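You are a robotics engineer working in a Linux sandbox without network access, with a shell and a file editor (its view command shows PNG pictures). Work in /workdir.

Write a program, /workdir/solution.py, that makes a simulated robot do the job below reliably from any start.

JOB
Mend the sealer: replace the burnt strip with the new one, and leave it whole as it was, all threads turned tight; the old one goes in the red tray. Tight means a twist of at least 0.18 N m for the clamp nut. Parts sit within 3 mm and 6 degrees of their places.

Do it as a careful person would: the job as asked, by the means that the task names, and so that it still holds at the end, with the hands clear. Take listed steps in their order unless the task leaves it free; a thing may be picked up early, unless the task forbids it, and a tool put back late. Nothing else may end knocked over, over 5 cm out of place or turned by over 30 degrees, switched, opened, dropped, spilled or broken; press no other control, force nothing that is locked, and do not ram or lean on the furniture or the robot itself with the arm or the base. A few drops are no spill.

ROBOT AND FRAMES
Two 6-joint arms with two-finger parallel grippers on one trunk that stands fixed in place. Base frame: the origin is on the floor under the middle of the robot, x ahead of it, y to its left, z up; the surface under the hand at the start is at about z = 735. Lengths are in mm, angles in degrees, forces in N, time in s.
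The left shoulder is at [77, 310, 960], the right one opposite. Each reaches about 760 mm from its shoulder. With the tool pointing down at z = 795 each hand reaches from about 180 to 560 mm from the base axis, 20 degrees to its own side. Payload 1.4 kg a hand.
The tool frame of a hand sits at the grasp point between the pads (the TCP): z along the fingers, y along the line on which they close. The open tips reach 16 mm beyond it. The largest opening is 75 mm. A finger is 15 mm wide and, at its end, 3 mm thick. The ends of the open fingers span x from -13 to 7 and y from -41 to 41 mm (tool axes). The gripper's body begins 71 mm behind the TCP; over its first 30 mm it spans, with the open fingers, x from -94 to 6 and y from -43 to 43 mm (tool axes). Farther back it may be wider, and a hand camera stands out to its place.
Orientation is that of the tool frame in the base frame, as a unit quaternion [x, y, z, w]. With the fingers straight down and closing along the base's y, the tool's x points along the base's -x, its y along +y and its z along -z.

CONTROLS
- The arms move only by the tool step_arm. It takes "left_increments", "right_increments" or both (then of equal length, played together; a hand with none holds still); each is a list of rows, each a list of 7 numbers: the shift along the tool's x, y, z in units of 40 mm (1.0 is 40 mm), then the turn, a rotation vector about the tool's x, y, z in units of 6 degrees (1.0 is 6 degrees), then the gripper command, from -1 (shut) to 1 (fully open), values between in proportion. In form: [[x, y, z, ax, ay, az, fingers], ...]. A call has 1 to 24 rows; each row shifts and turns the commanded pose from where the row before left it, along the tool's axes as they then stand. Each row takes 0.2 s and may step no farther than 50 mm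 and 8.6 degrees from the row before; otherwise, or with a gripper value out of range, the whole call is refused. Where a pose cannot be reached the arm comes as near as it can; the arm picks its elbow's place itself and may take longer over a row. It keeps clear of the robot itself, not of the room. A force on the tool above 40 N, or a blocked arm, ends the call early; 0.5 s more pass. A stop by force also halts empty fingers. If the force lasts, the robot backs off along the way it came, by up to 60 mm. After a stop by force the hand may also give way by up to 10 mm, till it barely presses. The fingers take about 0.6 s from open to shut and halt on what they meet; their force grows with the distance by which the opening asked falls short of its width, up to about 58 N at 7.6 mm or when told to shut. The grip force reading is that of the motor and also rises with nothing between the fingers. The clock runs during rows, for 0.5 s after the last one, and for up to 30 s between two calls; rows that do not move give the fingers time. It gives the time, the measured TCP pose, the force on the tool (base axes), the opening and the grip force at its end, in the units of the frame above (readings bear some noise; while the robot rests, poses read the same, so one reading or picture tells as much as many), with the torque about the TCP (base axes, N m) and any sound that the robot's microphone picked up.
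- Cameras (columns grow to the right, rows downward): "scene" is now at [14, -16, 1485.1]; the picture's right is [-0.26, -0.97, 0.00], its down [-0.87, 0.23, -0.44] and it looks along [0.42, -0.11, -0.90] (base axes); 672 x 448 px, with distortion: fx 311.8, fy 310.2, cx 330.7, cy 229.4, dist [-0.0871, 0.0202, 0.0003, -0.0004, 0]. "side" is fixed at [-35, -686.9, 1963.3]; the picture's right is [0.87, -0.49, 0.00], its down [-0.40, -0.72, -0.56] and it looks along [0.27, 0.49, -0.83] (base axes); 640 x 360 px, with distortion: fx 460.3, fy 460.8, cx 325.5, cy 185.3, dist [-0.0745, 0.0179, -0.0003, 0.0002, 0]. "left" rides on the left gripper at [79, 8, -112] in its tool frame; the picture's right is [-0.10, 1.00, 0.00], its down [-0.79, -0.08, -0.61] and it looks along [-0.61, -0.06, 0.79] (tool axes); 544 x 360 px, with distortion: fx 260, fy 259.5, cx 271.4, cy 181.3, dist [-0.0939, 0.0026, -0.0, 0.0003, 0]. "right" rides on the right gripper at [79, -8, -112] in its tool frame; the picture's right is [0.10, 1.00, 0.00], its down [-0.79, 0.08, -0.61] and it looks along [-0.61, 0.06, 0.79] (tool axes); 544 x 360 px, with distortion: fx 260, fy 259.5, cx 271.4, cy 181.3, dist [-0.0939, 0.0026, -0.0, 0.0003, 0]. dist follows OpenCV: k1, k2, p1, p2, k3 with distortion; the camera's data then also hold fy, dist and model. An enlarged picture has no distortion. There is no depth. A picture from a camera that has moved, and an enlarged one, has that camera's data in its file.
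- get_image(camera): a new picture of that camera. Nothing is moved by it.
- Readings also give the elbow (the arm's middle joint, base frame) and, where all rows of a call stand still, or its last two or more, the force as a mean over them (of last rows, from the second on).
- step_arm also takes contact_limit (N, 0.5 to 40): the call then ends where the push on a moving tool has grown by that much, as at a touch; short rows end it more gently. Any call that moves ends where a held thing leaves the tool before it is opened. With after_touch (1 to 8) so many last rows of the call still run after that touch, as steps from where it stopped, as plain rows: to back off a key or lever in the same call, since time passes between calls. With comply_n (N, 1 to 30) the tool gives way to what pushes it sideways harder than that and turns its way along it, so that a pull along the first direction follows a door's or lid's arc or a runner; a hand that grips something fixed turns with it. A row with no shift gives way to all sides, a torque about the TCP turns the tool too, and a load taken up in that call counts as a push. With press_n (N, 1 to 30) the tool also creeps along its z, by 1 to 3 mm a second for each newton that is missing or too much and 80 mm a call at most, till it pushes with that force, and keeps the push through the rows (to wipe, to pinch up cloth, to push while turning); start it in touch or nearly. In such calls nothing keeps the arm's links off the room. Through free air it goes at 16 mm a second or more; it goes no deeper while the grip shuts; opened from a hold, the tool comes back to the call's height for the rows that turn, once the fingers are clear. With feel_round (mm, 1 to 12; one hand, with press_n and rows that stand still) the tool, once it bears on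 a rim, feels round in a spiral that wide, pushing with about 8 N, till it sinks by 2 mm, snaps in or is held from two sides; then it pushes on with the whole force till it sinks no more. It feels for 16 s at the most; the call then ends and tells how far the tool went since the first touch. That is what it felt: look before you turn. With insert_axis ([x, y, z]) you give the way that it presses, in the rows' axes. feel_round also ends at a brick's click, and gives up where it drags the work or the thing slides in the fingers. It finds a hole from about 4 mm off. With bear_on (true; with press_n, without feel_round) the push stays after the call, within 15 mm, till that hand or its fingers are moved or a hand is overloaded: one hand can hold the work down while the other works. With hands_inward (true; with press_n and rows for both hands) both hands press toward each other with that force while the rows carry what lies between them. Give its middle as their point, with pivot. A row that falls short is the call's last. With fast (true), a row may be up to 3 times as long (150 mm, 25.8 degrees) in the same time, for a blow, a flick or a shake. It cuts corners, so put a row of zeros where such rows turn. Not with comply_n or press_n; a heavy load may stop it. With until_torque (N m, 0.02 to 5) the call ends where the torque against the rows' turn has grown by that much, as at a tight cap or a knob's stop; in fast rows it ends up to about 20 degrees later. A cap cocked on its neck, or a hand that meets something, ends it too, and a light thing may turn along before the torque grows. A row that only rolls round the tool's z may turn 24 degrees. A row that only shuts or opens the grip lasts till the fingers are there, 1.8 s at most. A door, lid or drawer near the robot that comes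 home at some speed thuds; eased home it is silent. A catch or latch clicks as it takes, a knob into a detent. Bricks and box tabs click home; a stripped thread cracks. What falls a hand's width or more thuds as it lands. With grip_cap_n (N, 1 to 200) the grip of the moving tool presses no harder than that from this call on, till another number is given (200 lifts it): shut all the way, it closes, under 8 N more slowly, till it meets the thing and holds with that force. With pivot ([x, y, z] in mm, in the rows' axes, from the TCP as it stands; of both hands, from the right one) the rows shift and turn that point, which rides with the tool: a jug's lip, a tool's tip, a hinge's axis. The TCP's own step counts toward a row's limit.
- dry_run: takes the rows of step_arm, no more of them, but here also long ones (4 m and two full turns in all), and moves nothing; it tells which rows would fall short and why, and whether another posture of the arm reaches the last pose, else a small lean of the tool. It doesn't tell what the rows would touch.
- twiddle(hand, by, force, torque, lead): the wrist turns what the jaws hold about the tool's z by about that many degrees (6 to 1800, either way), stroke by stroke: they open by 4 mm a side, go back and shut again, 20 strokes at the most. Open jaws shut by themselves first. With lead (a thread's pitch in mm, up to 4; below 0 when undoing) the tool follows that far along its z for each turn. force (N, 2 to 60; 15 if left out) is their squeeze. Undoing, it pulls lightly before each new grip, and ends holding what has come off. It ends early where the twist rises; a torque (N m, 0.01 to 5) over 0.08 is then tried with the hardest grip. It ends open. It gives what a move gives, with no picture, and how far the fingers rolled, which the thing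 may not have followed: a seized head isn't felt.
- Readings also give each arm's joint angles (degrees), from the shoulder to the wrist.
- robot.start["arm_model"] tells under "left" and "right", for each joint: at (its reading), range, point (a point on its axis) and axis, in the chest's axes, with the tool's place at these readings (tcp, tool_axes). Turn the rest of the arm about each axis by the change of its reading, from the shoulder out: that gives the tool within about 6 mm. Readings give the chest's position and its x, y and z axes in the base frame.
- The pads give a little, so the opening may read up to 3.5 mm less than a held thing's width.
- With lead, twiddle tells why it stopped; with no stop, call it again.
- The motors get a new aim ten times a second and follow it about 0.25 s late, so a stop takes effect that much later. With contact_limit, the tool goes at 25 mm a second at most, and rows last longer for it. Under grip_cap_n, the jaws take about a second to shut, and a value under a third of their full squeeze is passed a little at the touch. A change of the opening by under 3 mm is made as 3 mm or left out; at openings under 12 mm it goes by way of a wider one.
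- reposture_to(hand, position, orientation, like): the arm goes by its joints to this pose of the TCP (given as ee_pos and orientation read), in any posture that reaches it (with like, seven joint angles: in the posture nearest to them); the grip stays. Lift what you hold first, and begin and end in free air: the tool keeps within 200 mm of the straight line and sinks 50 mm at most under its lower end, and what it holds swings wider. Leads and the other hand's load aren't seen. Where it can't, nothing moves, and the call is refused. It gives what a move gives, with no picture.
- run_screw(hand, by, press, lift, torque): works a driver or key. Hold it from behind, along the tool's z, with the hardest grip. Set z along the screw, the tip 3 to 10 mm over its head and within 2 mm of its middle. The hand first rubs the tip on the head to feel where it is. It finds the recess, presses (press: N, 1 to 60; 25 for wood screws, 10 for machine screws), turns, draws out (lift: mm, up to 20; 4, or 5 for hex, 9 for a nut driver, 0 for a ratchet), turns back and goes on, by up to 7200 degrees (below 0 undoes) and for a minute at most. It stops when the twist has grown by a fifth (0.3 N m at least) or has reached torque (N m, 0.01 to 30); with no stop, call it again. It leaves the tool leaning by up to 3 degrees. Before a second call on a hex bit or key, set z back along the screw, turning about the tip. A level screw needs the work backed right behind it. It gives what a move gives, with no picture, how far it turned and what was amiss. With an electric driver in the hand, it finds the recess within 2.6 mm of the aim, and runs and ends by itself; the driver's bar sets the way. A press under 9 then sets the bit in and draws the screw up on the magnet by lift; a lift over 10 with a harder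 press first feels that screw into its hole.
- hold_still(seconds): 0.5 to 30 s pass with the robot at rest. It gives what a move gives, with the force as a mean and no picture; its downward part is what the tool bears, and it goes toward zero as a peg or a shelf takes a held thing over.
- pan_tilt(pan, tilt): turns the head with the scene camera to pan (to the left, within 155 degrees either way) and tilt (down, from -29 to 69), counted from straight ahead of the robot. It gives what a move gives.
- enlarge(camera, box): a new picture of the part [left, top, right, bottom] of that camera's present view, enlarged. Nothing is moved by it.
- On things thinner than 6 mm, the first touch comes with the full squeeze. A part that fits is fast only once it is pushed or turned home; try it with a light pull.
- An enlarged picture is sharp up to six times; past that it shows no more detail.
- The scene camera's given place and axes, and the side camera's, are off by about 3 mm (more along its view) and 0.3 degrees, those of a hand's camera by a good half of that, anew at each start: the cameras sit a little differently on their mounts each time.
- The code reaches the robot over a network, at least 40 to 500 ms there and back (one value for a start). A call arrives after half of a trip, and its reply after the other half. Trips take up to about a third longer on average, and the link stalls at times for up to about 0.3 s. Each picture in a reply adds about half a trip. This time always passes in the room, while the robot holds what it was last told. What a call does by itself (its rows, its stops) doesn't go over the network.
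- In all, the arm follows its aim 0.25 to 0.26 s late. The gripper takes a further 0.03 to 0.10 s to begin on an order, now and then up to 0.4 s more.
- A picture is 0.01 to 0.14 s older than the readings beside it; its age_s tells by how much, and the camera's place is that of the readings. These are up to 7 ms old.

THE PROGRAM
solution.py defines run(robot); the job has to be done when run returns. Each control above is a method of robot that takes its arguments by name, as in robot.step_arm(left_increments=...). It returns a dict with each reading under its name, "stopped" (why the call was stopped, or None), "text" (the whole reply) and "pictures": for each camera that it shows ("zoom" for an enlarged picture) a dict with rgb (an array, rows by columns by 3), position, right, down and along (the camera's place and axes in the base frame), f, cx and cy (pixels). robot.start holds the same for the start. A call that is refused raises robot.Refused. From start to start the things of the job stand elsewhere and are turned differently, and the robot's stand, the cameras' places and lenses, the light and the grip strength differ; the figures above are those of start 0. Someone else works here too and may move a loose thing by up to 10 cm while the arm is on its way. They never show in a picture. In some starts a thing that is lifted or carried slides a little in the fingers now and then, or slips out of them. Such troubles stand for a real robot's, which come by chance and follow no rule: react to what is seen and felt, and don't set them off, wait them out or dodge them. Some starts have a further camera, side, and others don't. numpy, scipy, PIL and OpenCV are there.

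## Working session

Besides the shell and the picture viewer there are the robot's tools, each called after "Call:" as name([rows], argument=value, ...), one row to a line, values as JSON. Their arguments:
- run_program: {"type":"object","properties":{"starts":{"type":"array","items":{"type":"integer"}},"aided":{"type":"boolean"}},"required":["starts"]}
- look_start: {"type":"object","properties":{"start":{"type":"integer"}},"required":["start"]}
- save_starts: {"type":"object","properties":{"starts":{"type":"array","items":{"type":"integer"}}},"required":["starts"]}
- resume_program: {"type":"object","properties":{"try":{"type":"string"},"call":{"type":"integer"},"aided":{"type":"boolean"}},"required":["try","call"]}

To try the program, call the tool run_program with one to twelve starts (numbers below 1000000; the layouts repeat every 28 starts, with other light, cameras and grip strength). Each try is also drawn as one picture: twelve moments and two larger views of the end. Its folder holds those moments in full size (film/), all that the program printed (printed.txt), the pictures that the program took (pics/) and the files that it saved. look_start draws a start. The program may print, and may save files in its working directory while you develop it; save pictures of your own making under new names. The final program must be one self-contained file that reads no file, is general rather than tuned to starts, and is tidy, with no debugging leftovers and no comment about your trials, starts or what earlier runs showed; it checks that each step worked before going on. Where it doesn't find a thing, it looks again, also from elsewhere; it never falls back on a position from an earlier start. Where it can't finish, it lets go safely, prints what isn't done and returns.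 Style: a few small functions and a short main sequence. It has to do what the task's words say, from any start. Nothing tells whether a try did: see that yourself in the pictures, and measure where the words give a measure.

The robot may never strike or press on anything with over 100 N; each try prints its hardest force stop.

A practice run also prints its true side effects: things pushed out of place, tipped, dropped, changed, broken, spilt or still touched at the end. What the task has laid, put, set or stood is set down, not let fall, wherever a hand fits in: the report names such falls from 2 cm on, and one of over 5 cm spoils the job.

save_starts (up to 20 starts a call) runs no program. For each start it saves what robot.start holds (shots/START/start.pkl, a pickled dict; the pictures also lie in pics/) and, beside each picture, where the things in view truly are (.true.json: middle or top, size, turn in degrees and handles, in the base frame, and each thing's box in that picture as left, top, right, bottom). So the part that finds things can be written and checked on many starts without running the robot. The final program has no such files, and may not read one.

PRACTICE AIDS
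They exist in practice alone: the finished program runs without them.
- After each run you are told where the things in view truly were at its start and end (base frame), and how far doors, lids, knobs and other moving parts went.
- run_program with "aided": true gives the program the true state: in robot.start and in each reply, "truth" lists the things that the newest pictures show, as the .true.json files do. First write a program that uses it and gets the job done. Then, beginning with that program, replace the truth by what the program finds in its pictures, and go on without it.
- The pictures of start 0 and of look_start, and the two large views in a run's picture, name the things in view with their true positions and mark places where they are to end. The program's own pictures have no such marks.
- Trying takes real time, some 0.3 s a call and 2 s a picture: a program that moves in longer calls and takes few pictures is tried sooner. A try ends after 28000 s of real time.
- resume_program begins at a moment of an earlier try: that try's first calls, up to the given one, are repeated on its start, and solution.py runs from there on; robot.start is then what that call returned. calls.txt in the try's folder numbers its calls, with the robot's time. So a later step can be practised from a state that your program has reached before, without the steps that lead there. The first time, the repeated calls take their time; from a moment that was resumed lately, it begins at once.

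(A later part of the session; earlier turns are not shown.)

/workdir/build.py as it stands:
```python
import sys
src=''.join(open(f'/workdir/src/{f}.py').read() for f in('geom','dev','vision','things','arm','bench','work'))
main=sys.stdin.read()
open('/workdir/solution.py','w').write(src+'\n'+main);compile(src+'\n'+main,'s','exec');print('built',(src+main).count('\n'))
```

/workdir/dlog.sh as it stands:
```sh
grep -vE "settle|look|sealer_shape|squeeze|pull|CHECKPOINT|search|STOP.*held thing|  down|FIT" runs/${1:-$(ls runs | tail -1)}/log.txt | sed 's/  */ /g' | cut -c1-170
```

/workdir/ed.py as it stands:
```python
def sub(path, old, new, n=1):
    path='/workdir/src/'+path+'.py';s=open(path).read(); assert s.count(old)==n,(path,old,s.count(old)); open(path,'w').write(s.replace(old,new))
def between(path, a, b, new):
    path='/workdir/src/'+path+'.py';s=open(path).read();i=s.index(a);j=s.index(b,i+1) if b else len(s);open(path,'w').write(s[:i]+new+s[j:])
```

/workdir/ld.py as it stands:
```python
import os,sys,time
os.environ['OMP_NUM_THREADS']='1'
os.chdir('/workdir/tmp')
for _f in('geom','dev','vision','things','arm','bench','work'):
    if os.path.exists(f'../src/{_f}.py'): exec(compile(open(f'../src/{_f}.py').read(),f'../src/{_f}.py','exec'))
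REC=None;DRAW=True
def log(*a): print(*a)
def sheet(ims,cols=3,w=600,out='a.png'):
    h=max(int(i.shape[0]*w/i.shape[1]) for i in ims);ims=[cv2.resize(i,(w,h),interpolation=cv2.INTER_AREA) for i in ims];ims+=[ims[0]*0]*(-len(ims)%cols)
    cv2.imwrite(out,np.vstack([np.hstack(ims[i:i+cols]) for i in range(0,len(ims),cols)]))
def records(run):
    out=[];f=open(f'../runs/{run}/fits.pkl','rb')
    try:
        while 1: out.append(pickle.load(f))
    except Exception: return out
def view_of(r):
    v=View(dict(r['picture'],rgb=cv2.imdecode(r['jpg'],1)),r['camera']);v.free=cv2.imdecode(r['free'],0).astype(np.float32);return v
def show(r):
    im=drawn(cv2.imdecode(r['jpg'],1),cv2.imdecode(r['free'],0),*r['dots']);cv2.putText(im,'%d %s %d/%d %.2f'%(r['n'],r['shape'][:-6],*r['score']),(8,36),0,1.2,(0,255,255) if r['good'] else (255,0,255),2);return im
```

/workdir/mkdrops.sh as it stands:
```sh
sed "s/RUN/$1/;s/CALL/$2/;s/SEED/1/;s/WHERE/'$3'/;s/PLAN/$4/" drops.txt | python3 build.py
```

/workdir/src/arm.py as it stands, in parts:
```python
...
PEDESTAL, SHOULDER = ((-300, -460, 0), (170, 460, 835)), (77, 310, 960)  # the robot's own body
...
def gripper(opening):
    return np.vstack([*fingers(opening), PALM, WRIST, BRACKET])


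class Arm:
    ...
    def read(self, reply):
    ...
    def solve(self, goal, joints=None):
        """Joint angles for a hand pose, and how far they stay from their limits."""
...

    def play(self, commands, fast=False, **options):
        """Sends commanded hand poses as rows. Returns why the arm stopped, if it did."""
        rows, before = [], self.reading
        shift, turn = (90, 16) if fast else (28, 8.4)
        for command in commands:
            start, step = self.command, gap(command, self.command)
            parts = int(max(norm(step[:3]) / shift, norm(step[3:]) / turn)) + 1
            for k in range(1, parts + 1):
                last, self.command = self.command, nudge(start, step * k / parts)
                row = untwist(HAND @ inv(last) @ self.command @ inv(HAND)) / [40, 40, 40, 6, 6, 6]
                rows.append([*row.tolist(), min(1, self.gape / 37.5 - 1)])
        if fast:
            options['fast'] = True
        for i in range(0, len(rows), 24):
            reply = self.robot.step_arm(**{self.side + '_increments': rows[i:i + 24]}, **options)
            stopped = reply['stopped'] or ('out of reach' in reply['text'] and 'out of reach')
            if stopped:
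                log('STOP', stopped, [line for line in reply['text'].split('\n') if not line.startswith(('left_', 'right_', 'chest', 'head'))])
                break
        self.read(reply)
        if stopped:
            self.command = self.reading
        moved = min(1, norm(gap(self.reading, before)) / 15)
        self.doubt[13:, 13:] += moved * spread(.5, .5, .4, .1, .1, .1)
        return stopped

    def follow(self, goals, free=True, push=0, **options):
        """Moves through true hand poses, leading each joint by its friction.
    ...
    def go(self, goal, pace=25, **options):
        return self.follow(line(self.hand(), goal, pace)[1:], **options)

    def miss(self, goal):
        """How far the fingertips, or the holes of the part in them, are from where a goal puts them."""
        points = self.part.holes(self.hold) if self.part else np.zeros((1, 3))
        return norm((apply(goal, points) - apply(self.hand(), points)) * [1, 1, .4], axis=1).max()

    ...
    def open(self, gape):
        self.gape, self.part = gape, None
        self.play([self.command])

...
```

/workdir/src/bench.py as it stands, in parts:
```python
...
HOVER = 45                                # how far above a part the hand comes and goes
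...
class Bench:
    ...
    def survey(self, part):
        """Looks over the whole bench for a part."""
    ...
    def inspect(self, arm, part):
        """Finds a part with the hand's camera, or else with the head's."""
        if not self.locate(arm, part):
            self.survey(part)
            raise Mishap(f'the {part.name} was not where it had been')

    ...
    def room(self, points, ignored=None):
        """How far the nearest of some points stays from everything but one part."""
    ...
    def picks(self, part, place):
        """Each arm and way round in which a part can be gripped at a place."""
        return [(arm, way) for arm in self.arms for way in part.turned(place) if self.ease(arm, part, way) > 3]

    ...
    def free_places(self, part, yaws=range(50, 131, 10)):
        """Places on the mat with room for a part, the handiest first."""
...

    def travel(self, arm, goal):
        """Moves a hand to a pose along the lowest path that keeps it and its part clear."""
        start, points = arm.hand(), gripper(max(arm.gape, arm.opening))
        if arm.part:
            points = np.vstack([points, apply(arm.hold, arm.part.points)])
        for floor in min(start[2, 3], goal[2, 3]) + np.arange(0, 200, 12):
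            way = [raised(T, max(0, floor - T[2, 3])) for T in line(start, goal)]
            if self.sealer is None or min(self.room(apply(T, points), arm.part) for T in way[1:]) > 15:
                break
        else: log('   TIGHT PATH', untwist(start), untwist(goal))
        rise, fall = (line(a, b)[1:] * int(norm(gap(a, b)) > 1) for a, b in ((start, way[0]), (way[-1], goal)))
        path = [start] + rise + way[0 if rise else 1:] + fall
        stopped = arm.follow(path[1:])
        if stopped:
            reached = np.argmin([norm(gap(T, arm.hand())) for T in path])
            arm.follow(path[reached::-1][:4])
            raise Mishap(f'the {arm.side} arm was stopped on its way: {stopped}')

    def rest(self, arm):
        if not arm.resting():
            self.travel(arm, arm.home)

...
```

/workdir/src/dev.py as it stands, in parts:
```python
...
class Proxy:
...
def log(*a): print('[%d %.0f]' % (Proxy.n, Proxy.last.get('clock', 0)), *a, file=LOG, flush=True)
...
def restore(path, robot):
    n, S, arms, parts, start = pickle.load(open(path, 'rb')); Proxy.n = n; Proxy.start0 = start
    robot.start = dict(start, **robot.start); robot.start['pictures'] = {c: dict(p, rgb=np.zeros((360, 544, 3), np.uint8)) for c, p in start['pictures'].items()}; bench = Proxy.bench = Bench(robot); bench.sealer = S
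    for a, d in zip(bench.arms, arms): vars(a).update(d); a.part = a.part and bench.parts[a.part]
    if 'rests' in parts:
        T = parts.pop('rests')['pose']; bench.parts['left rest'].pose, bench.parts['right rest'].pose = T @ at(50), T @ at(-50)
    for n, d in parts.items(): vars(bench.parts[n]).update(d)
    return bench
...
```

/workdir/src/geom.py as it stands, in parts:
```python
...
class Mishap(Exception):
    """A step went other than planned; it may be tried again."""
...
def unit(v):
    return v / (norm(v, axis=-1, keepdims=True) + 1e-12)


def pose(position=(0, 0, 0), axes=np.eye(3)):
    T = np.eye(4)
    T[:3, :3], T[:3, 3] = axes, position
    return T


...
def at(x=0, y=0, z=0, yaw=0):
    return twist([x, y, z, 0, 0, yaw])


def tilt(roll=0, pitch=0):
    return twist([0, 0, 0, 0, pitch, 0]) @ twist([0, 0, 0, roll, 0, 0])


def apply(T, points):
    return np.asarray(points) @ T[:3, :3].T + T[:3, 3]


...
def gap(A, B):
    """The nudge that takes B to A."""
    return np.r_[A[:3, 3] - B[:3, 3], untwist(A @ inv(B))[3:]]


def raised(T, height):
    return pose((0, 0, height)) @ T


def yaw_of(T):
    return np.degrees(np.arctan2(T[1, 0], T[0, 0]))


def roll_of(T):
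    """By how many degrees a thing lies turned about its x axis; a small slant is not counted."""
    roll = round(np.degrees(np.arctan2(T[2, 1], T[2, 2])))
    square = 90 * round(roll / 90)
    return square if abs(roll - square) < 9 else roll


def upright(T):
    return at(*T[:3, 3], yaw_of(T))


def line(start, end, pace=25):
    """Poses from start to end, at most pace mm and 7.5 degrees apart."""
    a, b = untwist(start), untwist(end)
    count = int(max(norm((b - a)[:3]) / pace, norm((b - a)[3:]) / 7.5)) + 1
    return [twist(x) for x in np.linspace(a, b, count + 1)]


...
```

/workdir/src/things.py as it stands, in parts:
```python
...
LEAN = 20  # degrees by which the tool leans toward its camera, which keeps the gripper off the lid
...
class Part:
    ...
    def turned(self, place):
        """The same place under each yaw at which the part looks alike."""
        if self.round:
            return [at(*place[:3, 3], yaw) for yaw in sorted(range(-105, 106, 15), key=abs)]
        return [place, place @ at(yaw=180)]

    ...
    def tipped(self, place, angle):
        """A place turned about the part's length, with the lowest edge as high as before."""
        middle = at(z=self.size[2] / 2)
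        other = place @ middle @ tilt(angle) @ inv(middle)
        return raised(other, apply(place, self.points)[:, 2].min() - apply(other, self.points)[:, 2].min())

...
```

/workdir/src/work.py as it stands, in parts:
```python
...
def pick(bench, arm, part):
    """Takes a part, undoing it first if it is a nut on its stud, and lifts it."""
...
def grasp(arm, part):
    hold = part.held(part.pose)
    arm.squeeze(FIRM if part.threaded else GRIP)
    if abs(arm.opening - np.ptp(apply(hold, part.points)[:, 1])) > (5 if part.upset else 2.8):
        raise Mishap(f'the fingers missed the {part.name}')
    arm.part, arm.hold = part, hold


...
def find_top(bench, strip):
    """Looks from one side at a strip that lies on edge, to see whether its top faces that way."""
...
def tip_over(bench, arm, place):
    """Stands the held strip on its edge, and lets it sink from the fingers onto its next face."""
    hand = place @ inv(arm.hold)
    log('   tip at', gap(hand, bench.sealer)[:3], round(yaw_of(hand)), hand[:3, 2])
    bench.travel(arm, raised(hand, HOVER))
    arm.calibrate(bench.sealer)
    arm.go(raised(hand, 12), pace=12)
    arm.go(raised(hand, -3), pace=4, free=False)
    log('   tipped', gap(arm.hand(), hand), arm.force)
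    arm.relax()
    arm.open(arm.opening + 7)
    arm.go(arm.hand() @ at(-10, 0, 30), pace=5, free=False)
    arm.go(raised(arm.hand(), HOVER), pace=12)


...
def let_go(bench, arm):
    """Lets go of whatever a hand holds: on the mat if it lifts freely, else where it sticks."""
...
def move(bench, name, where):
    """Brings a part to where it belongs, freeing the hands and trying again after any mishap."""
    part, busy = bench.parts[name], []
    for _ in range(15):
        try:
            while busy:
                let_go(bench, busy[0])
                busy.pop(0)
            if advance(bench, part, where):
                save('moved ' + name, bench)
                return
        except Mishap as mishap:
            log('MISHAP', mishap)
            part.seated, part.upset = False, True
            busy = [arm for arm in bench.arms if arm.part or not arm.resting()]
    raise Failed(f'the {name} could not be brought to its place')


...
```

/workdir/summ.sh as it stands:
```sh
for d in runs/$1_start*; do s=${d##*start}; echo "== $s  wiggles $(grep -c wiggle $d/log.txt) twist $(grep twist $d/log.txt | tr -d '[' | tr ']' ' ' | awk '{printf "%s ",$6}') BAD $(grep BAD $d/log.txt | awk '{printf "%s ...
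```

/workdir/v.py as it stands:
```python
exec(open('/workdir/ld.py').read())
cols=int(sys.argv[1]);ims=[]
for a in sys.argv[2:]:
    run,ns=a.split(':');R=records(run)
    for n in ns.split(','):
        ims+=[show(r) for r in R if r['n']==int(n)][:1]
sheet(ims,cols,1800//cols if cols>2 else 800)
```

Call:
run_program(starts=[102,781,850,58], aided=true)

```text
start 102: the program ran to its end; ended at 1331 s after 782 calls; force stops 0; side effects: none; picture: runs/029_start102/film.png
truly, at the start (base frame, mm): new strip middle [260.0, -420.0, 759.0], turned -90.0 degrees; strip cover middle [395.0, -150.0, 811.0], turned -90.0 degrees; clamp collar middle [395.0, -30.0, 813.0], turned -90.0 degrees; clamp collar middle [395.0, -270.0, 813.0], turned -90.0 degrees; clamp nut middle [395.0, -30.0, 826.0], turned -90.0 degrees; clamp nut middle [395.0, -270.0, 826.0], turned -90.0 degrees; red tray top [365.0, 180.0, 750.0], turned -90.0 degrees; bag sealer middle [412.0, -150.0, 810.0], turned -90.0 degrees; green work board middle [345.0, -150.0, 744.0], turned -90.0 degrees; scrap tray middle [365.0, 180.0, 759.0], turned -90.0 degrees; sealer leaflet middle [620.0, -150.0, 868.0], turned -90.0 degrees
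truly, at the end (base frame, mm): new strip middle [395.0, -150.0, 809.0], turned -90.0 degrees; strip cover middle [395.0, -150.0, 811.0], turned -90.0 degrees; clamp collar middle [395.0, -30.0, 813.0], turned -91.0 degrees; clamp collar middle [395.0, -269.0, 813.0], turned -89.0 degrees; clamp nut middle [395.0, -30.0, 826.0], turned -80.0 degrees; clamp nut middle [395.0, -270.0, 826.0], turned -21.0 degrees; burnt strip middle [366.0, 181.0, 755.0], turned 0.0 degrees; red tray top [365.0, 180.0, 750.0], turned -90.0 degrees; scrap tray middle [365.0, 180.0, 759.0], turned -90.0 degrees; bag sealer middle [412.0, -150.0, 810.0], turned -90.0 degrees; green work board middle [345.0, -150.0, 744.0], turned -90.0 degrees

start 781: the program ran to its end; ended at 1188 s after 781 calls; force stops 0; side effects: none; picture: runs/029_start781/film.png
truly, at the start (base frame, mm): new strip middle [360.0, -320.0, 759.0], turned -90.0 degrees; strip cover middle [495.0, -50.0, 811.0], turned -90.0 degrees; clamp collar middle [495.0, 70.0, 813.0], turned -90.0 degrees; clamp collar middle [495.0, -170.0, 813.0], turned -90.0 degrees; clamp nut middle [495.0, 70.0, 826.0], turned -90.0 degrees; clamp nut middle [495.0, -170.0, 826.0], turned -90.0 degrees; red tray top [465.0, 280.0, 750.0], turned -90.0 degrees; scrap tray middle [465.0, 280.0, 759.0], turned -90.0 degrees; green work board middle [445.0, -50.0, 744.0], turned -90.0 degrees; bag sealer middle [512.0, -50.0, 810.0], turned -90.0 degrees
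truly, at the end (base frame, mm): new strip middle [495.0, -49.0, 809.0], turned -90.0 degrees; strip cover middle [494.0, -51.0, 811.0], turned -90.0 degrees; clamp collar middle [494.0, 70.0, 813.0], turned -91.0 degrees; clamp collar middle [494.0, -170.0, 813.0], turned -117.0 degrees; clamp nut middle [495.0, 70.0, 826.0], turned -21.0 degrees; clamp nut middle [495.0, -170.0, 826.0], turned -60.0 degrees; burnt strip middle [465.0, 280.0, 755.0], turned 0.0 degrees; red tray top [465.0, 280.0, 750.0], turned -90.0 degrees; scrap tray middle [465.0, 280.0, 759.0], turned -90.0 degrees

start 850: the program ran to its end; ended at 1182 s after 830 calls; force stops 0; side effects: none; picture: runs/029_start850/film.png
truly, at the start (base frame, mm): new strip middle [310.0, -320.0, 759.0], turned -90.0 degrees; strip cover middle [445.0, -50.0, 811.0], turned -90.0 degrees; clamp collar middle [445.0, 70.0, 813.0], turned -90.0 degrees; clamp collar middle [445.0, -170.0, 813.0], turned -90.0 degrees; clamp nut middle [445.0, 70.0, 826.0], turned -90.0 degrees; clamp nut middle [445.0, -170.0, 826.0], turned -90.0 degrees; red tray top [415.0, 280.0, 750.0], turned -90.0 degrees; green work board middle [395.0, -50.0, 744.0], turned -90.0 degrees; bag sealer middle [462.0, -50.0, 810.0], turned -90.0 degrees; scrap tray middle [415.0, 280.0, 759.0], turned -90.0 degrees; sealer leaflet middle [670.0, -50.0, 868.0], turned -90.0 degrees
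truly, at the end (base frame, mm): new strip middle [445.0, -50.0, 809.0], turned -90.0 degrees; strip cover middle [444.0, -50.0, 811.0], turned -90.0 degrees; clamp collar middle [445.0, 70.0, 813.0], turned -24.0 degrees; clamp collar middle [444.0, -170.0, 813.0], turned -89.0 degrees; clamp nut middle [444.0, 70.0, 826.0], turned -126.0 degrees; clamp nut middle [445.0, -170.0, 826.0], turned -33.0 degrees; burnt strip middle [416.0, 280.0, 755.0], turned 0.0 degrees; red tray top [415.0, 280.0, 750.0], turned -90.0 degrees; scrap tray middle [415.0, 280.0, 759.0], turned -90.0 degrees

start 58: the program ran to its end; ended at 1433 s after 803 calls; force stops 0; side effects: none; picture: runs/029_start58/film.png
truly, at the start (base frame, mm): new strip middle [360.0, -320.0, 759.0], turned -90.0 degrees; strip cover middle [495.0, -50.0, 811.0], turned -90.0 degrees; clamp collar middle [495.0, 70.0, 813.0], turned -90.0 degrees; clamp collar middle [495.0, -170.0, 813.0], turned -90.0 degrees; clamp nut middle [495.0, 70.0, 826.0], turned -90.0 degrees; clamp nut middle [495.0, -170.0, 826.0], turned -90.0 degrees; red tray top [465.0, 280.0, 750.0], turned -90.0 degrees; scrap tray middle [465.0, 280.0, 759.0], turned -90.0 degrees; green work board middle [445.0, -50.0, 744.0], turned -90.0 degrees; bag sealer middle [512.0, -50.0, 810.0], turned -90.0 degrees
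truly, at the end (base frame, mm): new strip middle [495.0, -50.0, 809.0], turned -90.0 degrees; strip cover middle [494.0, -51.0, 811.0], turned -90.0 degrees; clamp collar middle [495.0, 70.0, 813.0], turned -90.0 degrees; clamp collar middle [496.0, -170.0, 813.0], turned -90.0 degrees; clamp nut middle [495.0, 70.0, 826.0], turned -119.0 degrees; clamp nut middle [495.0, -170.0, 826.0], turned -30.0 degrees; burnt strip middle [464.0, 281.0, 755.0], turned 0.0 degrees; red tray top [465.0, 280.0, 750.0], turned -90.0 degrees; scrap tray middle [465.0, 280.0, 759.0], turned -90.0 degrees
```

```bash
cd /workdir; bash summ.sh 029
```

```text
== 102  wiggles 0 twist 0.35 0.44  BAD 327:tray 342:seal 342:seal 345:seal 345:seal 353:seal 353:seal 361:seal 361:seal 369:seal 369:seal 477:coll 
[478 805] MISHAP the left collar has been moved
== 58  wiggles 1 twist 0.31 0.35  BAD 339:seal 339:seal 
== 781  wiggles 1 twist 0.5 0.36  BAD 
== 850  wiggles 4 twist 0.43 0.39  BAD 322:tray 323:tray 614:seal 
[406 618] INSERTED new strip 1
[522 718] MISHAP the fingers missed the left collar
```

```bash
cd /workdir; f() { awk -F'[][ ]' -v a=$2 -v b=$3 '$2>=a && $2<=b' runs/029_start$1/log.txt | sed 's/  */ /g' | cut -c1-170; }; f 850 512 535; echo; f 850 318 326; echo;  f 102 338 362 | grep -v settle; grep -h " nut \[" runs/029_*/log.txt | sed 's/.*nut \[//;s/\].*//' | python3 -c "
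import sys,numpy as np
a=np.loadtxt(sys.stdin);print(len(a),a.mean(0),a.std(0),abs(a).max(0))"
```

```text
[512 709] found left collar [-60.21 199.2 -58. ] 0 0 0 False ERR [1.63 1.45 0.5 ] yaw 0.0 TRUE [-61. 198. -58.5] yaw -22.0 tilt 0
[513 711] settle 1 [-0.64 0.29 -0.18 0.01 -0.03 0.09]
[514 711] look [ 0.09 0.03 0.23 -0.04 -0.04 -0.08] tip [-59.48 198.94 -38.09] sd [0.72 1.25 0.61]
[515 711] found left collar [-59.9 199.48 -58. ] 0 0 0 False ERR [1.94 1.73 0.5 ] yaw 0.0 TRUE [-61. 198. -58.5] yaw -22.0 tilt 0
[521 717] settle 5 [-0.35 0.69 -2.51 0.08 -0.01 0.11]
[522 718] squeeze 23.0
[522 718] MISHAP the fingers missed the left collar
[525 722] MOVE left collar seat left [-59.9 199.48] 0 0 [ -0.5 120. ] -90 True 0.0 [0. 0.]
[531 727] settle 5 [ 0.17 -0.11 2.56 -0.11 -0.07 0.01]
[532 727] look [ 0.43 0.54 -0.35 0.08 0.05 -0.01] tip [-59.65 200.13 -11.41] sd [0.77 0.83 0.79]
[533 727] found left collar [-60.02 197.25 -58. ] 0 0 0 False ERR [1.81 1.5 0.5 ] yaw 0.0 TRUE [-61. 196. -58.5] yaw -24.0 tilt 0
[534 729] settle 1 [ 0.78 -1.6 0.18 -0.11 0.08 -0.01]
[535 729] look [ 0.28 0.04 0.17 0.05 -0.01 -0.11] tip [-60.52 198.89 -38.51] sd [0.82 1.32 0.71]

[318 520] pull [-2.35 1.85 35.08] [-0.2 0.2 -2.5] 13.3
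[319 520] hold [-0.21 -1.61 -4. -0.98 2.21 -0.19] ERR [-0.1 -1.42 -3.55] yaw -0.3 TRUE [-3. 3. 34.] yaw -90.0 tilt 1
[319 520] CHECKPOINT picked call 319
[321 525] look [ 1.7 1.19 2.62 -0.01 0.17 0.09] tip [-126.5 334.15 15.06] sd [0.89 0.45 0.68]
[322 525] FIT tray_shape BAD 74 78 0.17
[322 525] search tray [(array([-45.39, 329.81, 0. ]), 0.36), (array([-162.84, 199.32, 0. ]), -0.0)]
[323 525] FIT tray_shape BAD 75 78 0.29
[324 525] found tray [-29.99 329.96 -55.69] 0 0 0 False ERR [1.4 1.29 2.26] yaw -89.9 TRUE [-30. 330. -58.] yaw -90.0 tilt 0
[326 528] look [ 0.45 -1.35 0.4 -0.01 0.07 -0.03] tip [-60.93 331.47 1.2 ] sd [0.74 0.39 0.44]

[338 623] look [-0.87 0.31 0.29 0.08 0.05 0.08] tip [-68.08 332.59 -0.44] sd [0.9 0.42 0.5 ]
[339 623] found burnt strip [-27.66 332.25 -53.95] 0 0 0 False ERR [1.39 1.24 0.05] yaw 0.1 TRUE [-29. 331. -54.] yaw 0.0 tilt 0
[339 623] CHECKPOINT moved burnt strip call 339
[339 623] MOVE new strip seat right [-133.93 -276.03] -90 0 [ 30.08 -299.99] -110 False -30.0 [0. 0.]
[342 633] FIT sealer_shape BAD 42 42 1.0
[342 633] FIT sealer_shape BAD 42 42 1.0
[343 633] found new strip [-134.31 -270.91 -49.11] -90 0 1 False ERR [ 0.63 -0.81 0.89] yaw 0.0 TRUE [-135. -270. -50.] yaw -90.0 tilt 0
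[345 637] FIT sealer_shape BAD 32 32 1.0
[345 637] FIT sealer_shape BAD 32 32 1.0
[346 637] found new strip [-134.95 -270.37 -49. ] -90 0 1 False ERR [-0.04 -0.24 1. ] yaw -0.1 TRUE [-135. -270. -50.] yaw -90.0 tilt 0
[349 643] squeeze 13.0
[350 645] pull [ 1.73 -0.37 46.47] [-0.8 0.3 -1.5] 13.0
[351 645] hold [-0.36 0.46 -1.46 1. 1.18 -0.12] ERR [ 0.49 -0.18 -2.38] yaw -0.1 TRUE [-133. -270. -3.] yaw -90.0 tilt 0
[351 645] CHECKPOINT picked call 351
[353 651] FIT sealer_shape BAD 36 36 1.0
[353 651] FIT sealer_shape BAD 36 36 1.0
[354 651] hold [-0.55 0.42 -1.43 0.89 1.53 -0.01] ERR [ 1.92 2.18 -2.65] yaw 0.2 TRUE [ 27. -302. -11.] yaw -110.0 tilt 1
[356 656] down [-0.13 -1.57 -0.61 0.16 0.09 -0.46] [-2.3 0.4 2.8]
[361 662] FIT sealer_shape BAD 36 36 1.0
[361 662] FIT sealer_shape BAD 36 36 1.0
[362 662] found new strip [ 28.3 -301.92 -57.52] -111 0 1 False ERR [-0.71 0.11 0.48] yaw -0.2 TRUE [ 29. -302. -58.] yaw -111.0 tilt 0
[362 662] MOVE new strip seat right [ 28.3 -301.92] 69 0 [0. 0.] 90 True -30.0 [0. 0.]
237 [ 0.11227848 -0.04624473 -5.42046414] [ 0.69528785 67.39159917 17.8954198 ] [  2.89 202.07  58.  ]
```

```bash
cd /workdir && export OMP_NUM_THREADS=1; python3 v.py 3 029_start102:327,342,353 029_start850:322,323,614
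```

```text
(no output)
```

View /workdir/tmp/a.png

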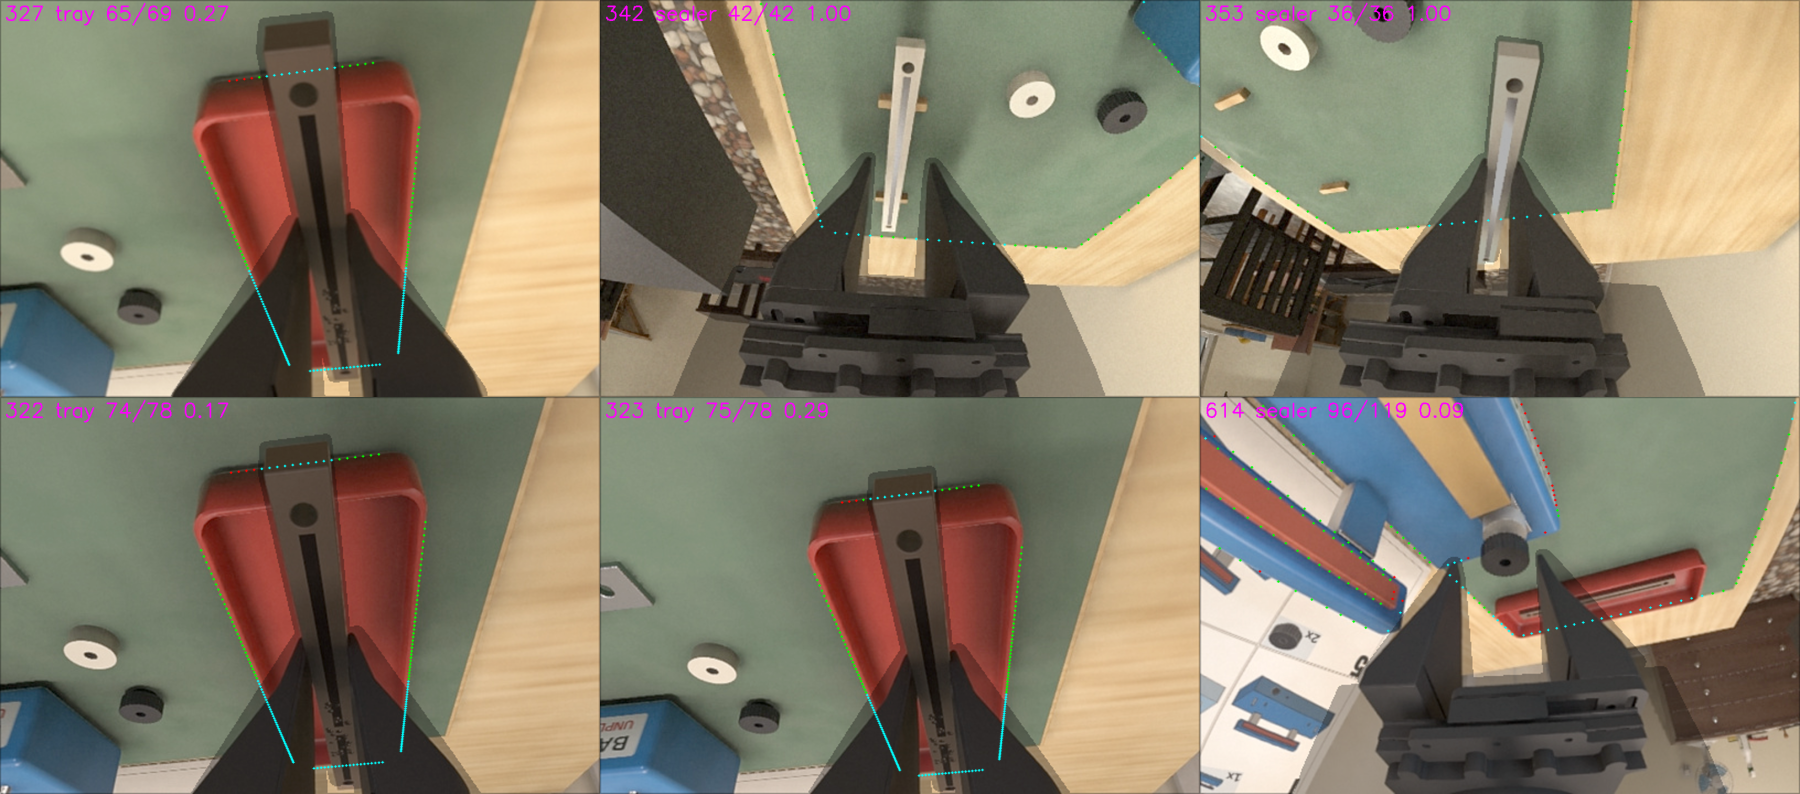

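```bash
cd /workdir && cat > tmp/e.py <<'EOF'
exec(open('/workdir/ed.py').read())
sub('work',"> (5 if part.upset else 2.8):","> 4.2:")
EOF
python3 tmp/e.py; for s in 102 781 850 58; do grep -E "MOVE.*strip|CHECKPOINT picked" runs/029_start$s/log.txt | grep -A1 MOVE | grep -v '^--' | sed 's/  */ /g' | cut -c1-60 | paste - - | sed "s/^/$s /"; done
```

```text
102 [309 578] MOVE burnt strip tray left [0. 0.] -90 0 [-34.08 3	[324 604] CHECKPOINT picked call 324
102 [339 623] MOVE new strip seat right [-133.93 -276.03] -90 0 	[351 645] CHECKPOINT picked call 351
102 [362 662] MOVE new strip seat right [ 28.3 -301.92] 69 0 [0.	[374 686] CHECKPOINT picked call 374
781 [310 535] MOVE burnt strip tray left [0. 0.] -90 0 [-29.4 33	[322 556] CHECKPOINT picked call 322
781 [336 570] MOVE new strip seat right [-132.5 -273.76] 90 0 [0	[350 588] CHECKPOINT picked call 350
850 [300 496] MOVE burnt strip tray left [0. 0.] -90 0 [-33.39 3	[319 520] CHECKPOINT picked call 319
850 [335 535] MOVE new strip seat right [-130.85 -274.55] 90 0 [	[347 550] CHECKPOINT picked call 347
58 [305 608] MOVE burnt strip tray left [0. 0.] -90 0 [-32.42 3	[316 632] CHECKPOINT picked call 316
58 [330 650] MOVE new strip seat right [-131.65 -274.17] 90 0 [	[344 674] CHECKPOINT picked call 344
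```

```bash
cd /workdir && bash mkdrops.sh 029_start781 350 seat "[(.3,-62),(.8,0),(.72,0),(.5,-62),(.95,0),(.85,-30),(.1,0),(.65,0),(.5,0)]"
```

```text
built 1402
```

Call:
resume_program(try="029_start781", call=350, aided=true)

```text
start 781: the program ran to its end; ended at 595 s after 2 calls; force stops 0; side effects: sealer strip is still touched; picture: runs/030_start781/film.png
truly, at the start (base frame, mm): new strip middle [360.0, -320.0, 759.0], turned -90.0 degrees; strip cover middle [495.0, -50.0, 811.0], turned -90.0 degrees; clamp collar middle [495.0, 70.0, 813.0], turned -90.0 degrees; clamp collar middle [495.0, -170.0, 813.0], turned -90.0 degrees; clamp nut middle [495.0, 70.0, 826.0], turned -90.0 degrees; clamp nut middle [495.0, -170.0, 826.0], turned -90.0 degrees; red tray top [465.0, 280.0, 750.0], turned -90.0 degrees; scrap tray middle [465.0, 280.0, 759.0], turned -90.0 degrees; green work board middle [445.0, -50.0, 744.0], turned -90.0 degrees; bag sealer middle [512.0, -50.0, 810.0], turned -90.0 degrees
truly, at the end (base frame, mm): new strip middle [369.0, -300.0, 863.0], turned -90.0 degrees; strip cover middle [375.0, 9.0, 753.0], turned -90.0 degrees; clamp collar middle [435.0, 152.0, 751.0], turned -1.0 degrees; clamp collar middle [436.0, -247.0, 751.0], turned 180.0 degrees; clamp nut middle [494.0, 151.0, 753.0], turned -1.0 degrees; clamp nut middle [496.0, -251.0, 753.0], turned -15.0 degrees; burnt strip middle [465.0, 280.0, 755.0], turned 0.0 degrees; red tray top [465.0, 280.0, 750.0], turned -90.0 degrees; green work board middle [445.0, -50.0, 744.0], turned -90.0 degrees; bag sealer middle [512.0, -50.0, 810.0], turned -90.0 degrees; scrap tray middle [465.0, 280.0, 759.0], turned -90.0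 degrees
```

```bash
cd /workdir; bash dlog.sh 030_start781
```

```text
[351 594] STOP out of reach ['clock: 593.5', 'right hand out of reach, approached as far as the arm can: row 21 (row 21: joint 3 at its end (1 is at the shoulder); short 
[352 594] STOP out of reach ['clock: 594.5', 'right hand out of reach, approached as far as the arm can: row 1 (row 1: joint 3 at its end (1 is at the shoulder); short by
[352 594] CRASH ^^^^^^^^^^^^^^^^^^^^^^^^^^^^^^^^^^^^^^^^^^^^^^^^^^^^^^^^^^^^^^^^^^^^^^^^^^^^^^^^^^
 File "solution.py", line 1390, in drop
 bench.travel(arm,way[max(0,k-2)]);arm.part=None
 ~~~~~~~~~~~~^^^^^^^^^^^^^^^^^^^^^
 File "solution.py", line 986, in travel
 raise Mishap(f'the {arm.side} arm was stopped on its way: {stopped}')
<run_path>.Mishap: the right arm was stopped on its way: out of reach
```

```bash
cd /workdir && cat > drops.txt <<'EOF'
def run(robot):
    robot=Proxy(robot);bench=restore('/workdir/runs/RUN/ck_CALL.pkl',robot);arm=[a for a in bench.arms if a.part][0];part=arm.part
    rng=np.random.default_rng(SEED);S=bench.sealer;where=WHERE;g=globals();todo=list(PLAN);start=arm.hand();real_route=tipping_route
    def tipto(arm,angles):
        for spot in bench.free_places(part,range(0,180,30)):
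            for place,angle in itertools.product(part.turned(spot),angles):
                hand=part.tipped(place,angle)@inv(arm.hold)
                if abs(yaw_of(place)-yaw_of(arm.hand()))<150 and bench.room(apply(hand,gripper(20)),part)>12 and min(arm.solve(raised(hand,z))[1] for z in (0,HOVER))>12:
                    tip_over(bench,arm,part.tipped(place,angle));return True
    def drop(bench,arm,place):
        f,roll=todo.pop(0);part.upset=True
        if f=='tip':
            log('DROPPED tip',tipto(arm,[66,-66]))
            if roll:
                for k in range(4):
                    try:
                        if part.pose is None: bench.survey(part)
                        part.slant=tilt(pitch=LEAN);arm,part.pose=bench.picks(part,part.pose)[0];pick(bench,arm,part) if roll_of(part.pose) else (bench.travel(arm,part.hand(part.pose,HOVER,25)),bench.inspect(arm,part),find_top(bench,part),[][0]);break
                    except (Mishap,IndexError) as e: log('h',e)
                log('DROPPED flip',tipto(arm,[np.sign(roll_of(arm.hold))*138]))
            return
        goal=raised(place,HOVER+(15 if where=='tray' else 0))@inv(arm.hold)
        a=start if arm.solve(start)[1]>5 else goal
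        way=[raised(T,max(0,max(a[2,3],goal[2,3])-T[2,3])) for T in line(a,goal,25)];k=int(f*(len(way)-1))
        while min(arm.solve(T@tilt(roll))[1] for T in way[max(0,k-2):k+2])<6 and abs(roll)>1: roll*=.8
        way=[T@tilt(roll) for T in way]
        bench.travel(arm,way[max(0,k-2)]);arm.part=None
        orig=robot.step_arm
        def step(**kw):
            rows=kw[arm.side+'_increments']
            for r in rows[-2:]: r[6]=-.1
            return orig(**kw)
        robot.step_arm=step;arm.follow(way[max(0,k-2):k+2]);del robot.step_arm
        arm.gape=34;log('DROPPED',f,roll);let_go(bench,arm)
    g['fasten']=g['discard']=drop
    try:
        drop(bench,arm,S@part.seat if where=='seat' else raised(upright(bench.parts['tray'].pose),4))
        while todo: move(bench,part.name,where)
    except Exception:
        import traceback; log('CRASH', traceback.format_exc()[-400:])
EOF
bash mkdrops.sh 029_start781 350 seat "[('tip',0),(.8,0),('tip',1),(.72,0),(.5,-45),(.95,0),(.85,-30),(.1,0),(.65,0),(.5,0)]"
```

```text
built 1420
```

Call:
resume_program(try="029_start781", call=350, aided=true)

```text
start 781: the program ran to its end; ended at 914 s after 194 calls; force stops 0; side effects: none; picture: runs/031_start781/film.png
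truly, at the start (base frame, mm): new strip middle [360.0, -320.0, 759.0], turned -90.0 degrees; strip cover middle [495.0, -50.0, 811.0], turned -90.0 degrees; clamp collar middle [495.0, 70.0, 813.0], turned -90.0 degrees; clamp collar middle [495.0, -170.0, 813.0], turned -90.0 degrees; clamp nut middle [495.0, 70.0, 826.0], turned -90.0 degrees; clamp nut middle [495.0, -170.0, 826.0], turned -90.0 degrees; red tray top [465.0, 280.0, 750.0], turned -90.0 degrees; scrap tray middle [465.0, 280.0, 759.0], turned -90.0 degrees; green work board middle [445.0, -50.0, 744.0], turned -90.0 degrees; bag sealer middle [512.0, -50.0, 810.0], turned -90.0 degrees
truly, at the end (base frame, mm): new strip middle [556.0, -327.0, 751.0], turned -87.0 degrees; strip cover middle [375.0, 9.0, 753.0], turned -90.0 degrees; clamp collar middle [435.0, 152.0, 751.0], turned -1.0 degrees; clamp collar middle [436.0, -247.0, 751.0], turned 180.0 degrees; clamp nut middle [494.0, 151.0, 753.0], turned -1.0 degrees; clamp nut middle [496.0, -251.0, 753.0], turned -15.0 degrees; burnt strip middle [465.0, 280.0, 755.0], turned 0.0 degrees; red tray top [465.0, 280.0, 750.0], turned -90.0 degrees; bag sealer middle [512.0, -50.0, 810.0], turned -90.0 degrees; green work board middle [445.0, -50.0, 744.0], turned -90.0 degrees; scrap tray middle [465.0, 280.0, 759.0], turned -90.0 degrees; sealer leaflet middle [720.0, -50.0, 868.0], turned -90.0 degrees
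```

```bash
cd /workdir; bash dlog.sh 031_start781
```

```text
[350 588] tip at [ 49.52 -309.47 -48.94] 91 [-0.92 -0.02 0.39]
[354 595] tipped [-0.04 -1.22 -4.34 0.06 0.38 -0.1 ] [-2.3 -1.2 4.7]
[358 601] DROPPED tip True
[362 606] surveyed new strip [ 59.49 -280.11 -58. 0. 0. 92. ] ERR [-3. 0. 0.] yaw -1.0 TRUE [ 63. -280. -58.] yaw -87.0 tilt 0
[362 606] MOVE new strip seat right [ 59.49 -280.11] 92 0 [0. 0.] 90 True -30.0 [0. 0.]
[365 611] found new strip [ 68.83 -282.99 -56.08] 92 0 0 False ERR [ 6.65 -2.9 1.91] yaw -0.7 TRUE [ 63. -280. -58.] yaw -87.0 tilt 0
[369 618] found new strip [ 69.02 -282.38 -57.18] 92 0 1 False ERR [ 6.55 -2.31 0.82] yaw -0.8 TRUE [ 63. -280. -58.] yaw -87.0 tilt 0
[374 627] hold [ 0.15 0.34 0.78 0.09 -0.52 0.24] ERR [ 6.59 -2.05 1.23] yaw -0.8 TRUE [ 61. -280. -23.] yaw -87.0 tilt 1
[375 629] STOP out of reach ['clock: 628.7', 'right hand out of reach, approached as far as the arm can: row 2 (row 2: joint 4 at its end (1 is at the shoulder); short by
[376 630] MISHAP the right arm was stopped on its way: out of reach
[384 640] MOVE new strip seat right [ 49.49 -280.09] 90 0 [0. 0.] 90 True -30.0 [0. 0.]
[388 642] found new strip [ 48.44 -279.32 -56.23] 90 0 0 False ERR [ 6.95 -2.26 1.77] yaw -1.0 TRUE [ 42. -277. -58.] yaw -89.0 tilt 0
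[391 649] found new strip [ 47.28 -278.77 -57.2 ] 90 0 1 False ERR [ 5.81 -1.74 0.8 ] yaw -1.0 TRUE [ 42. -277. -58.] yaw -89.0 tilt 0
[395 658] hold [-0.18 0.58 0.84 0.83 0.9 -0.2 ] ERR [ 5.43 -1.99 -0.47] yaw -0.1 TRUE [ 38. -277. -20.] yaw -90.0 tilt 1
[395 658] tip at [ 50.89 -309.9 -49.57] 91 [-0.92 -0.01 0.39]
[399 665] tipped [ 0.49 1.03 -2.42 0.07 0.06 0.14] [-1. 0.7 1.8]
[403 671] DROPPED tip True
[407 676] surveyed new strip [ 57.5 -278.1 -58. 0. 0. 92. ] ERR [-3. -1. 0.] yaw -1.0 TRUE [ 61. -277. -58.] yaw -87.0 tilt 0
[410 681] found new strip [ 66.41 -277.76 -56.97] 93 0 1 False ERR [ 6.1 -0.71 1.03] yaw -0.2 TRUE [ 61. -277. -58.] yaw -87.0 tilt 0
[413 693] top right -1 False
[413 693] h list index out of range
[414 696] STOP out of reach ['clock: 696.4', 'right hand out of reach, approached as far as the arm can: row 10 (row 10: joint 4 at its end (1 is at the shoulder); short 
[415 698] h the right arm was stopped on its way: out of reach
[416 700] STOP out of reach ['clock: 699.9', 'right hand out of reach, approached as far as the arm can: row 6 (row 6: joint 4 at its end (1 is at the shoulder); short by
[417 701] h the right arm was stopped on its way: out of reach
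[418 703] STOP out of reach ['clock: 703.3', 'right hand out of reach, approached as far as the arm can: row 6 (row 6: joint 4 at its end (1 is at the shoulder); short by
[419 705] h the right arm was stopped on its way: out of reach
[419 705] tip at [ 5.02 -326.12 -54.33] 60 [-0.02 -0.01 1. ]
[423 713] tipped [ 0.18 0.78 -0.76 0.02 0.29 0.05] [-0.6 -0.1 3.9]
[427 718] DROPPED flip True
[430 724] top right -1 False
[430 724] TURN right [ 61.6 -278.06] -87 -90 True -30.0 [ 0. 20.]
[431 729] STOP out of reach ['clock: 728.6', 'right hand out of reach, approached as far as the arm can: row 10 (row 10: joint 4 at its end (1 is at the shoulder); short 
[432 730] MISHAP the right arm was stopped on its way: out of reach
[438 737] top right -1 False
[438 737] TURN right [ 61.6 -278.06] -87 -90 True -30.0 [ 0. 20.]
[439 742] STOP out of reach ['clock: 741.9', 'right hand out of reach, approached as far as the arm can: row 11 (row 11: joint 4 at its end (1 is at the shoulder); short 
[440 743] MISHAP the right arm was stopped on its way: out of reach
[446 750] top right -1 False
[446 750] TURN right [ 61.6 -278.06] -87 -90 True -30.0 [ 0. 20.]
[447 755] STOP out of reach ['clock: 755.2', 'right hand out of reach, approached as far as the arm can: row 10 (row 10: joint 4 at its end (1 is at the shoulder); short 
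[448 756] STOP out of reach ['clock: 756.0', 'right hand out of reach, approached as far as the arm can: row 1 (row 1: joint 4 at its end (1 is at the shoulder); short by
[448 756] MISHAP the right arm was stopped on its way: out of reach
[451 759] STOP out of reach ['clock: 758.9', 'right hand out of reach, approached as far as the arm can: row 1 (row 1: joint 4 at its end (1 is at the shoulder); short by
[454 762] top right -1 False
[454 762] TURN right [ 61.6 -278.06] -87 -90 True -30.0 [ 0. 20.]
[455 768] STOP out of reach ['clock: 767.6', 'right hand out of reach, approached as far as the arm can: row 11 (row 11: joint 4 at its end (1 is at the shoulder); short 
[456 769] MISHAP the right arm was stopped on its way: out of reach
[462 776] top right -1 False
[462 776] TURN right [ 61.6 -278.06] -87 -90 True -30.0 [ 0. 20.]
[463 781] STOP out of reach ['clock: 781.1', 'right hand out of reach, approached as far as the arm can: row 11 (row 11: joint 4 at its end (1 is at the shoulder); short 
[464 783] MISHAP the right arm was stopped on its way: out of reach
[470 789] top right -1 False
[470 789] TURN right [ 61.6 -278.06] -87 -90 True -30.0 [ 0. 20.]
[471 794] STOP out of reach ['clock: 794.5', 'right hand out of reach, approached as far as the arm can: row 11 (row 11: joint 4 at its end (1 is at the shoulder); short 
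[472 796] MISHAP the right arm was stopped on its way: out of reach
[478 802] top right -1 False
[478 802] TURN right [ 61.6 -278.06] -87 -90 True -30.0 [ 0. 20.]
[479 808] STOP out of reach ['clock: 807.5', 'right hand out of reach, approached as far as the arm can: row 11 (row 11: joint 4 at its end (1 is at the shoulder); short 
[480 809] MISHAP the right arm was stopped on its way: out of reach
[483 812] STOP out of reach ['clock: 812.2', 'right hand out of reach, approached as far as the arm can: row 3 (row 3: joint 4 at its end (1 is at the shoulder); short by
[486 815] top right -1 False
[486 815] TURN right [ 61.6 -278.06] -87 -90 True -30.0 [ 0. 20.]
[487 821] STOP out of reach ['clock: 820.6', 'right hand out of reach, approached as far as the arm can: row 10 (row 10: joint 4 at its end (1 is at the shoulder); short 
[488 822] MISHAP the right arm was stopped on its way: out of reach
[494 828] top right -1 False
[494 828] TURN right [ 61.6 -278.06] -87 -90 True -30.0 [ 0. 20.]
[495 833] STOP out of reach ['clock: 833.4', 'right hand out of reach, approached as far as the arm can: row 10 (row 10: joint 4 at its end (1 is at the shoulder); short 
[496 835] MISHAP the right arm was stopped on its way: out of reach
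[502 841] top right -1 False
[502 841] TURN right [ 61.6 -278.06] -87 -90 True -30.0 [ 0. 20.]
[503 846] STOP out of reach ['clock: 846.5', 'right hand out of reach, approached as far as the arm can: row 11 (row 11: joint 4 at its end (1 is at the shoulder); short 
[504 848] MISHAP the right arm was stopped on its way: out of reach
[507 851] STOP out of reach ['clock: 851.3', 'right hand out of reach, approached as far as the arm can: row 3 (row 3: joint 4 at its end (1 is at the shoulder); short by
[510 854] top right -1 False
[510 854] TURN right [ 61.6 -278.06] -87 -90 True -30.0 [ 0. 20.]
[511 860] STOP out of reach ['clock: 859.8', 'right hand out of reach, approached as far as the arm can: row 11 (row 11: joint 4 at its end (1 is at the shoulder); short 
[512 861] MISHAP the right arm was stopped on its way: out of reach
[518 868] top right -1 False
[518 868] TURN right [ 61.6 -278.06] -87 -90 True -30.0 [ 0. 20.]
[519 873] STOP out of reach ['clock: 873.2', 'right hand out of reach, approached as far as the arm can: row 11 (row 11: joint 4 at its end (1 is at the shoulder); short 
[520 874] STOP out of reach ['clock: 874.0', 'right hand out of reach, approached as far as the arm can: row 1 (row 1: joint 4 at its end (1 is at the shoulder); short by
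[520 874] MISHAP the right arm was stopped on its way: out of reach
[523 877] STOP out of reach ['clock: 876.8', 'right hand out of reach, approached as far as the arm can: row 1 (row 1: joint 4 at its end (1 is at the shoulder); short by
[526 880] top right -1 False
[526 880] TURN right [ 61.6 -278.06] -87 -90 True -30.0 [ 0. 20.]
[527 886] STOP out of reach ['clock: 885.6', 'right hand out of reach, approached as far as the arm can: row 11 (row 11: joint 4 at its end (1 is at the shoulder); short 
[528 887] MISHAP the right arm was stopped on its way: out of reach
[534 894] top right -1 False
[534 894] TURN right [ 61.6 -278.06] -87 -90 True -30.0 [ 0. 20.]
[535 899] STOP out of reach ['clock: 898.8', 'right hand out of reach, approached as far as the arm can: row 10 (row 10: joint 4 at its end (1 is at the shoulder); short 
[536 900] MISHAP the right arm was stopped on its way: out of reach
[542 907] top right -1 False
[542 907] TURN right [ 61.6 -278.06] -87 -90 True -30.0 [ 0. 20.]
[543 912] STOP out of reach ['clock: 912.0', 'right hand out of reach, approached as far as the arm can: row 11 (row 11: joint 4 at its end (1 is at the shoulder); short 
[544 914] MISHAP the right arm was stopped on its way: out of reach
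[544 914] CRASH Traceback (most recent call last):
 File "solution.py", line 1419, in run
 while todo: move(bench,part.name,where)
 ~~~~^^^^^^^^^^^^^^^^^^^^^^^
 File "solution.py", line 1339, in move
 raise Failed(f'the {name} could not be brought to its place')
<run_path>.Failed: the new strip could not be brought to its place
```

```bash
cd /workdir && cat > tmp/e.py <<'EOF'
exec(open('/workdir/ed.py').read())
between('bench','    def travel','    def rest(','''    def paths(self, arm, goal):
        """Paths to a pose, each as low as it may be and drawn closer to the shoulder than the last.

        Each comes with how much it lacks in room and in reach."""
        start, points = arm.hand(), gripper(max(arm.gape, arm.opening))
        if arm.part:
            points = np.vstack([points, apply(arm.hold, arm.part.points)])
        room = lambda way: 99 if self.sealer is None else min(self.room(apply(T, points), arm.part) for T in way[1:])
        for reach in 999, 440, 400, 360, 320:
            for floor in min(start[2, 3], goal[2, 3]) + np.arange(0, 200, 12):
                way = [raised(arm.drawn_in(T, reach), max(0, floor - T[2, 3])) for T in line(start, goal)]
                if room(way) > 15:
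                    break
            rise, fall = (line(a, b)[1:] * int(norm(gap(a, b)) > 1) for a, b in ((start, way[0]), (way[-1], goal)))
            path = [start] + rise + way[0 if rise else 1:] + fall
            yield max(0, 3 - room(path)) + max(0, 3 - arm.margin(path[1:])), path

    def travel(self, arm, goal):
        """Moves a hand to a pose along a path that keeps it and its part clear."""
        paths = []
        for lack, path in self.paths(arm, goal):
            paths.append((lack, path))
            if not lack:
                break
        path = min(paths, key=lambda pair: round(pair[0]))[1]
        if len(paths) > 1: log('   PATHS', [round(lack, 1) for lack, _ in paths])  # dev
        stopped = arm.follow(path[1:])
        if stopped and (stopped != 'out of reach' or arm.miss(goal) > 20):
            reached = np.argmin([norm(gap(T, arm.hand())) for T in path])
            arm.follow(path[reached::-1][:4])
            raise Mishap(f'the {arm.side} arm was stopped on its way: {stopped}')

''')
sub('arm','''    def play(self''','''    def margin(self, path):
        """How far the joints stay from their limits along a path."""
        joints, margins = self.joints, []
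        for goal in path:
            joints, margin = self.solve(goal, joints)
            margins.append(margin)
        return min(margins)

    def drawn_in(self, goal, reach):
        """A pose drawn level toward the shoulder, if it lies farther out than reach."""
        out = (goal[:3, 3] - np.multiply(SHOULDER, [1, self.sign, 1])) * [1, 1, 0]
        return pose(-unit(out) * max(0, norm(out) - reach)) @ goal

    def play(self''')
sub('work','''    arm.open(arm.opening + 7)
    arm.go(arm.hand() @ at(-10, 0, 30), pace=5, free=False)
''','''    arm.open(arm.opening + 12)
    arm.go(pose(unit(hand[:3, 2] * [1, 1, 0]) * 28) @ arm.hand(), pace=5, free=False)
''')
sub('work','''                let_go(bench, busy[0])
                busy.pop(0)
''','''                let_go(bench, busy[0])
                bench.rest(busy.pop(0))
''')
EOF
python3 tmp/e.py; bash mkdrops.sh 029_start781 350 seat "[('tip',0),(.8,0),('tip',1),(.72,0),(.5,-45),(.95,0),(.85,-30),(.1,0),(.65,0),(.5,0)]"; sed -i 's/| cut -c1-170/| sed "s,\\[.clock.*can: ,," | cut -c1-150/' dlog.sh; cat dlog.sh
```

```text
built 1447
grep -vE "settle|look|sealer_shape|squeeze|pull|CHECKPOINT|search|STOP.*held thing|  down|FIT" runs/${1:-$(ls runs | tail -1)}/log.txt | sed 's/  */ /g' | sed "s,\[.clock.*can: ,," | cut -c1-150
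```

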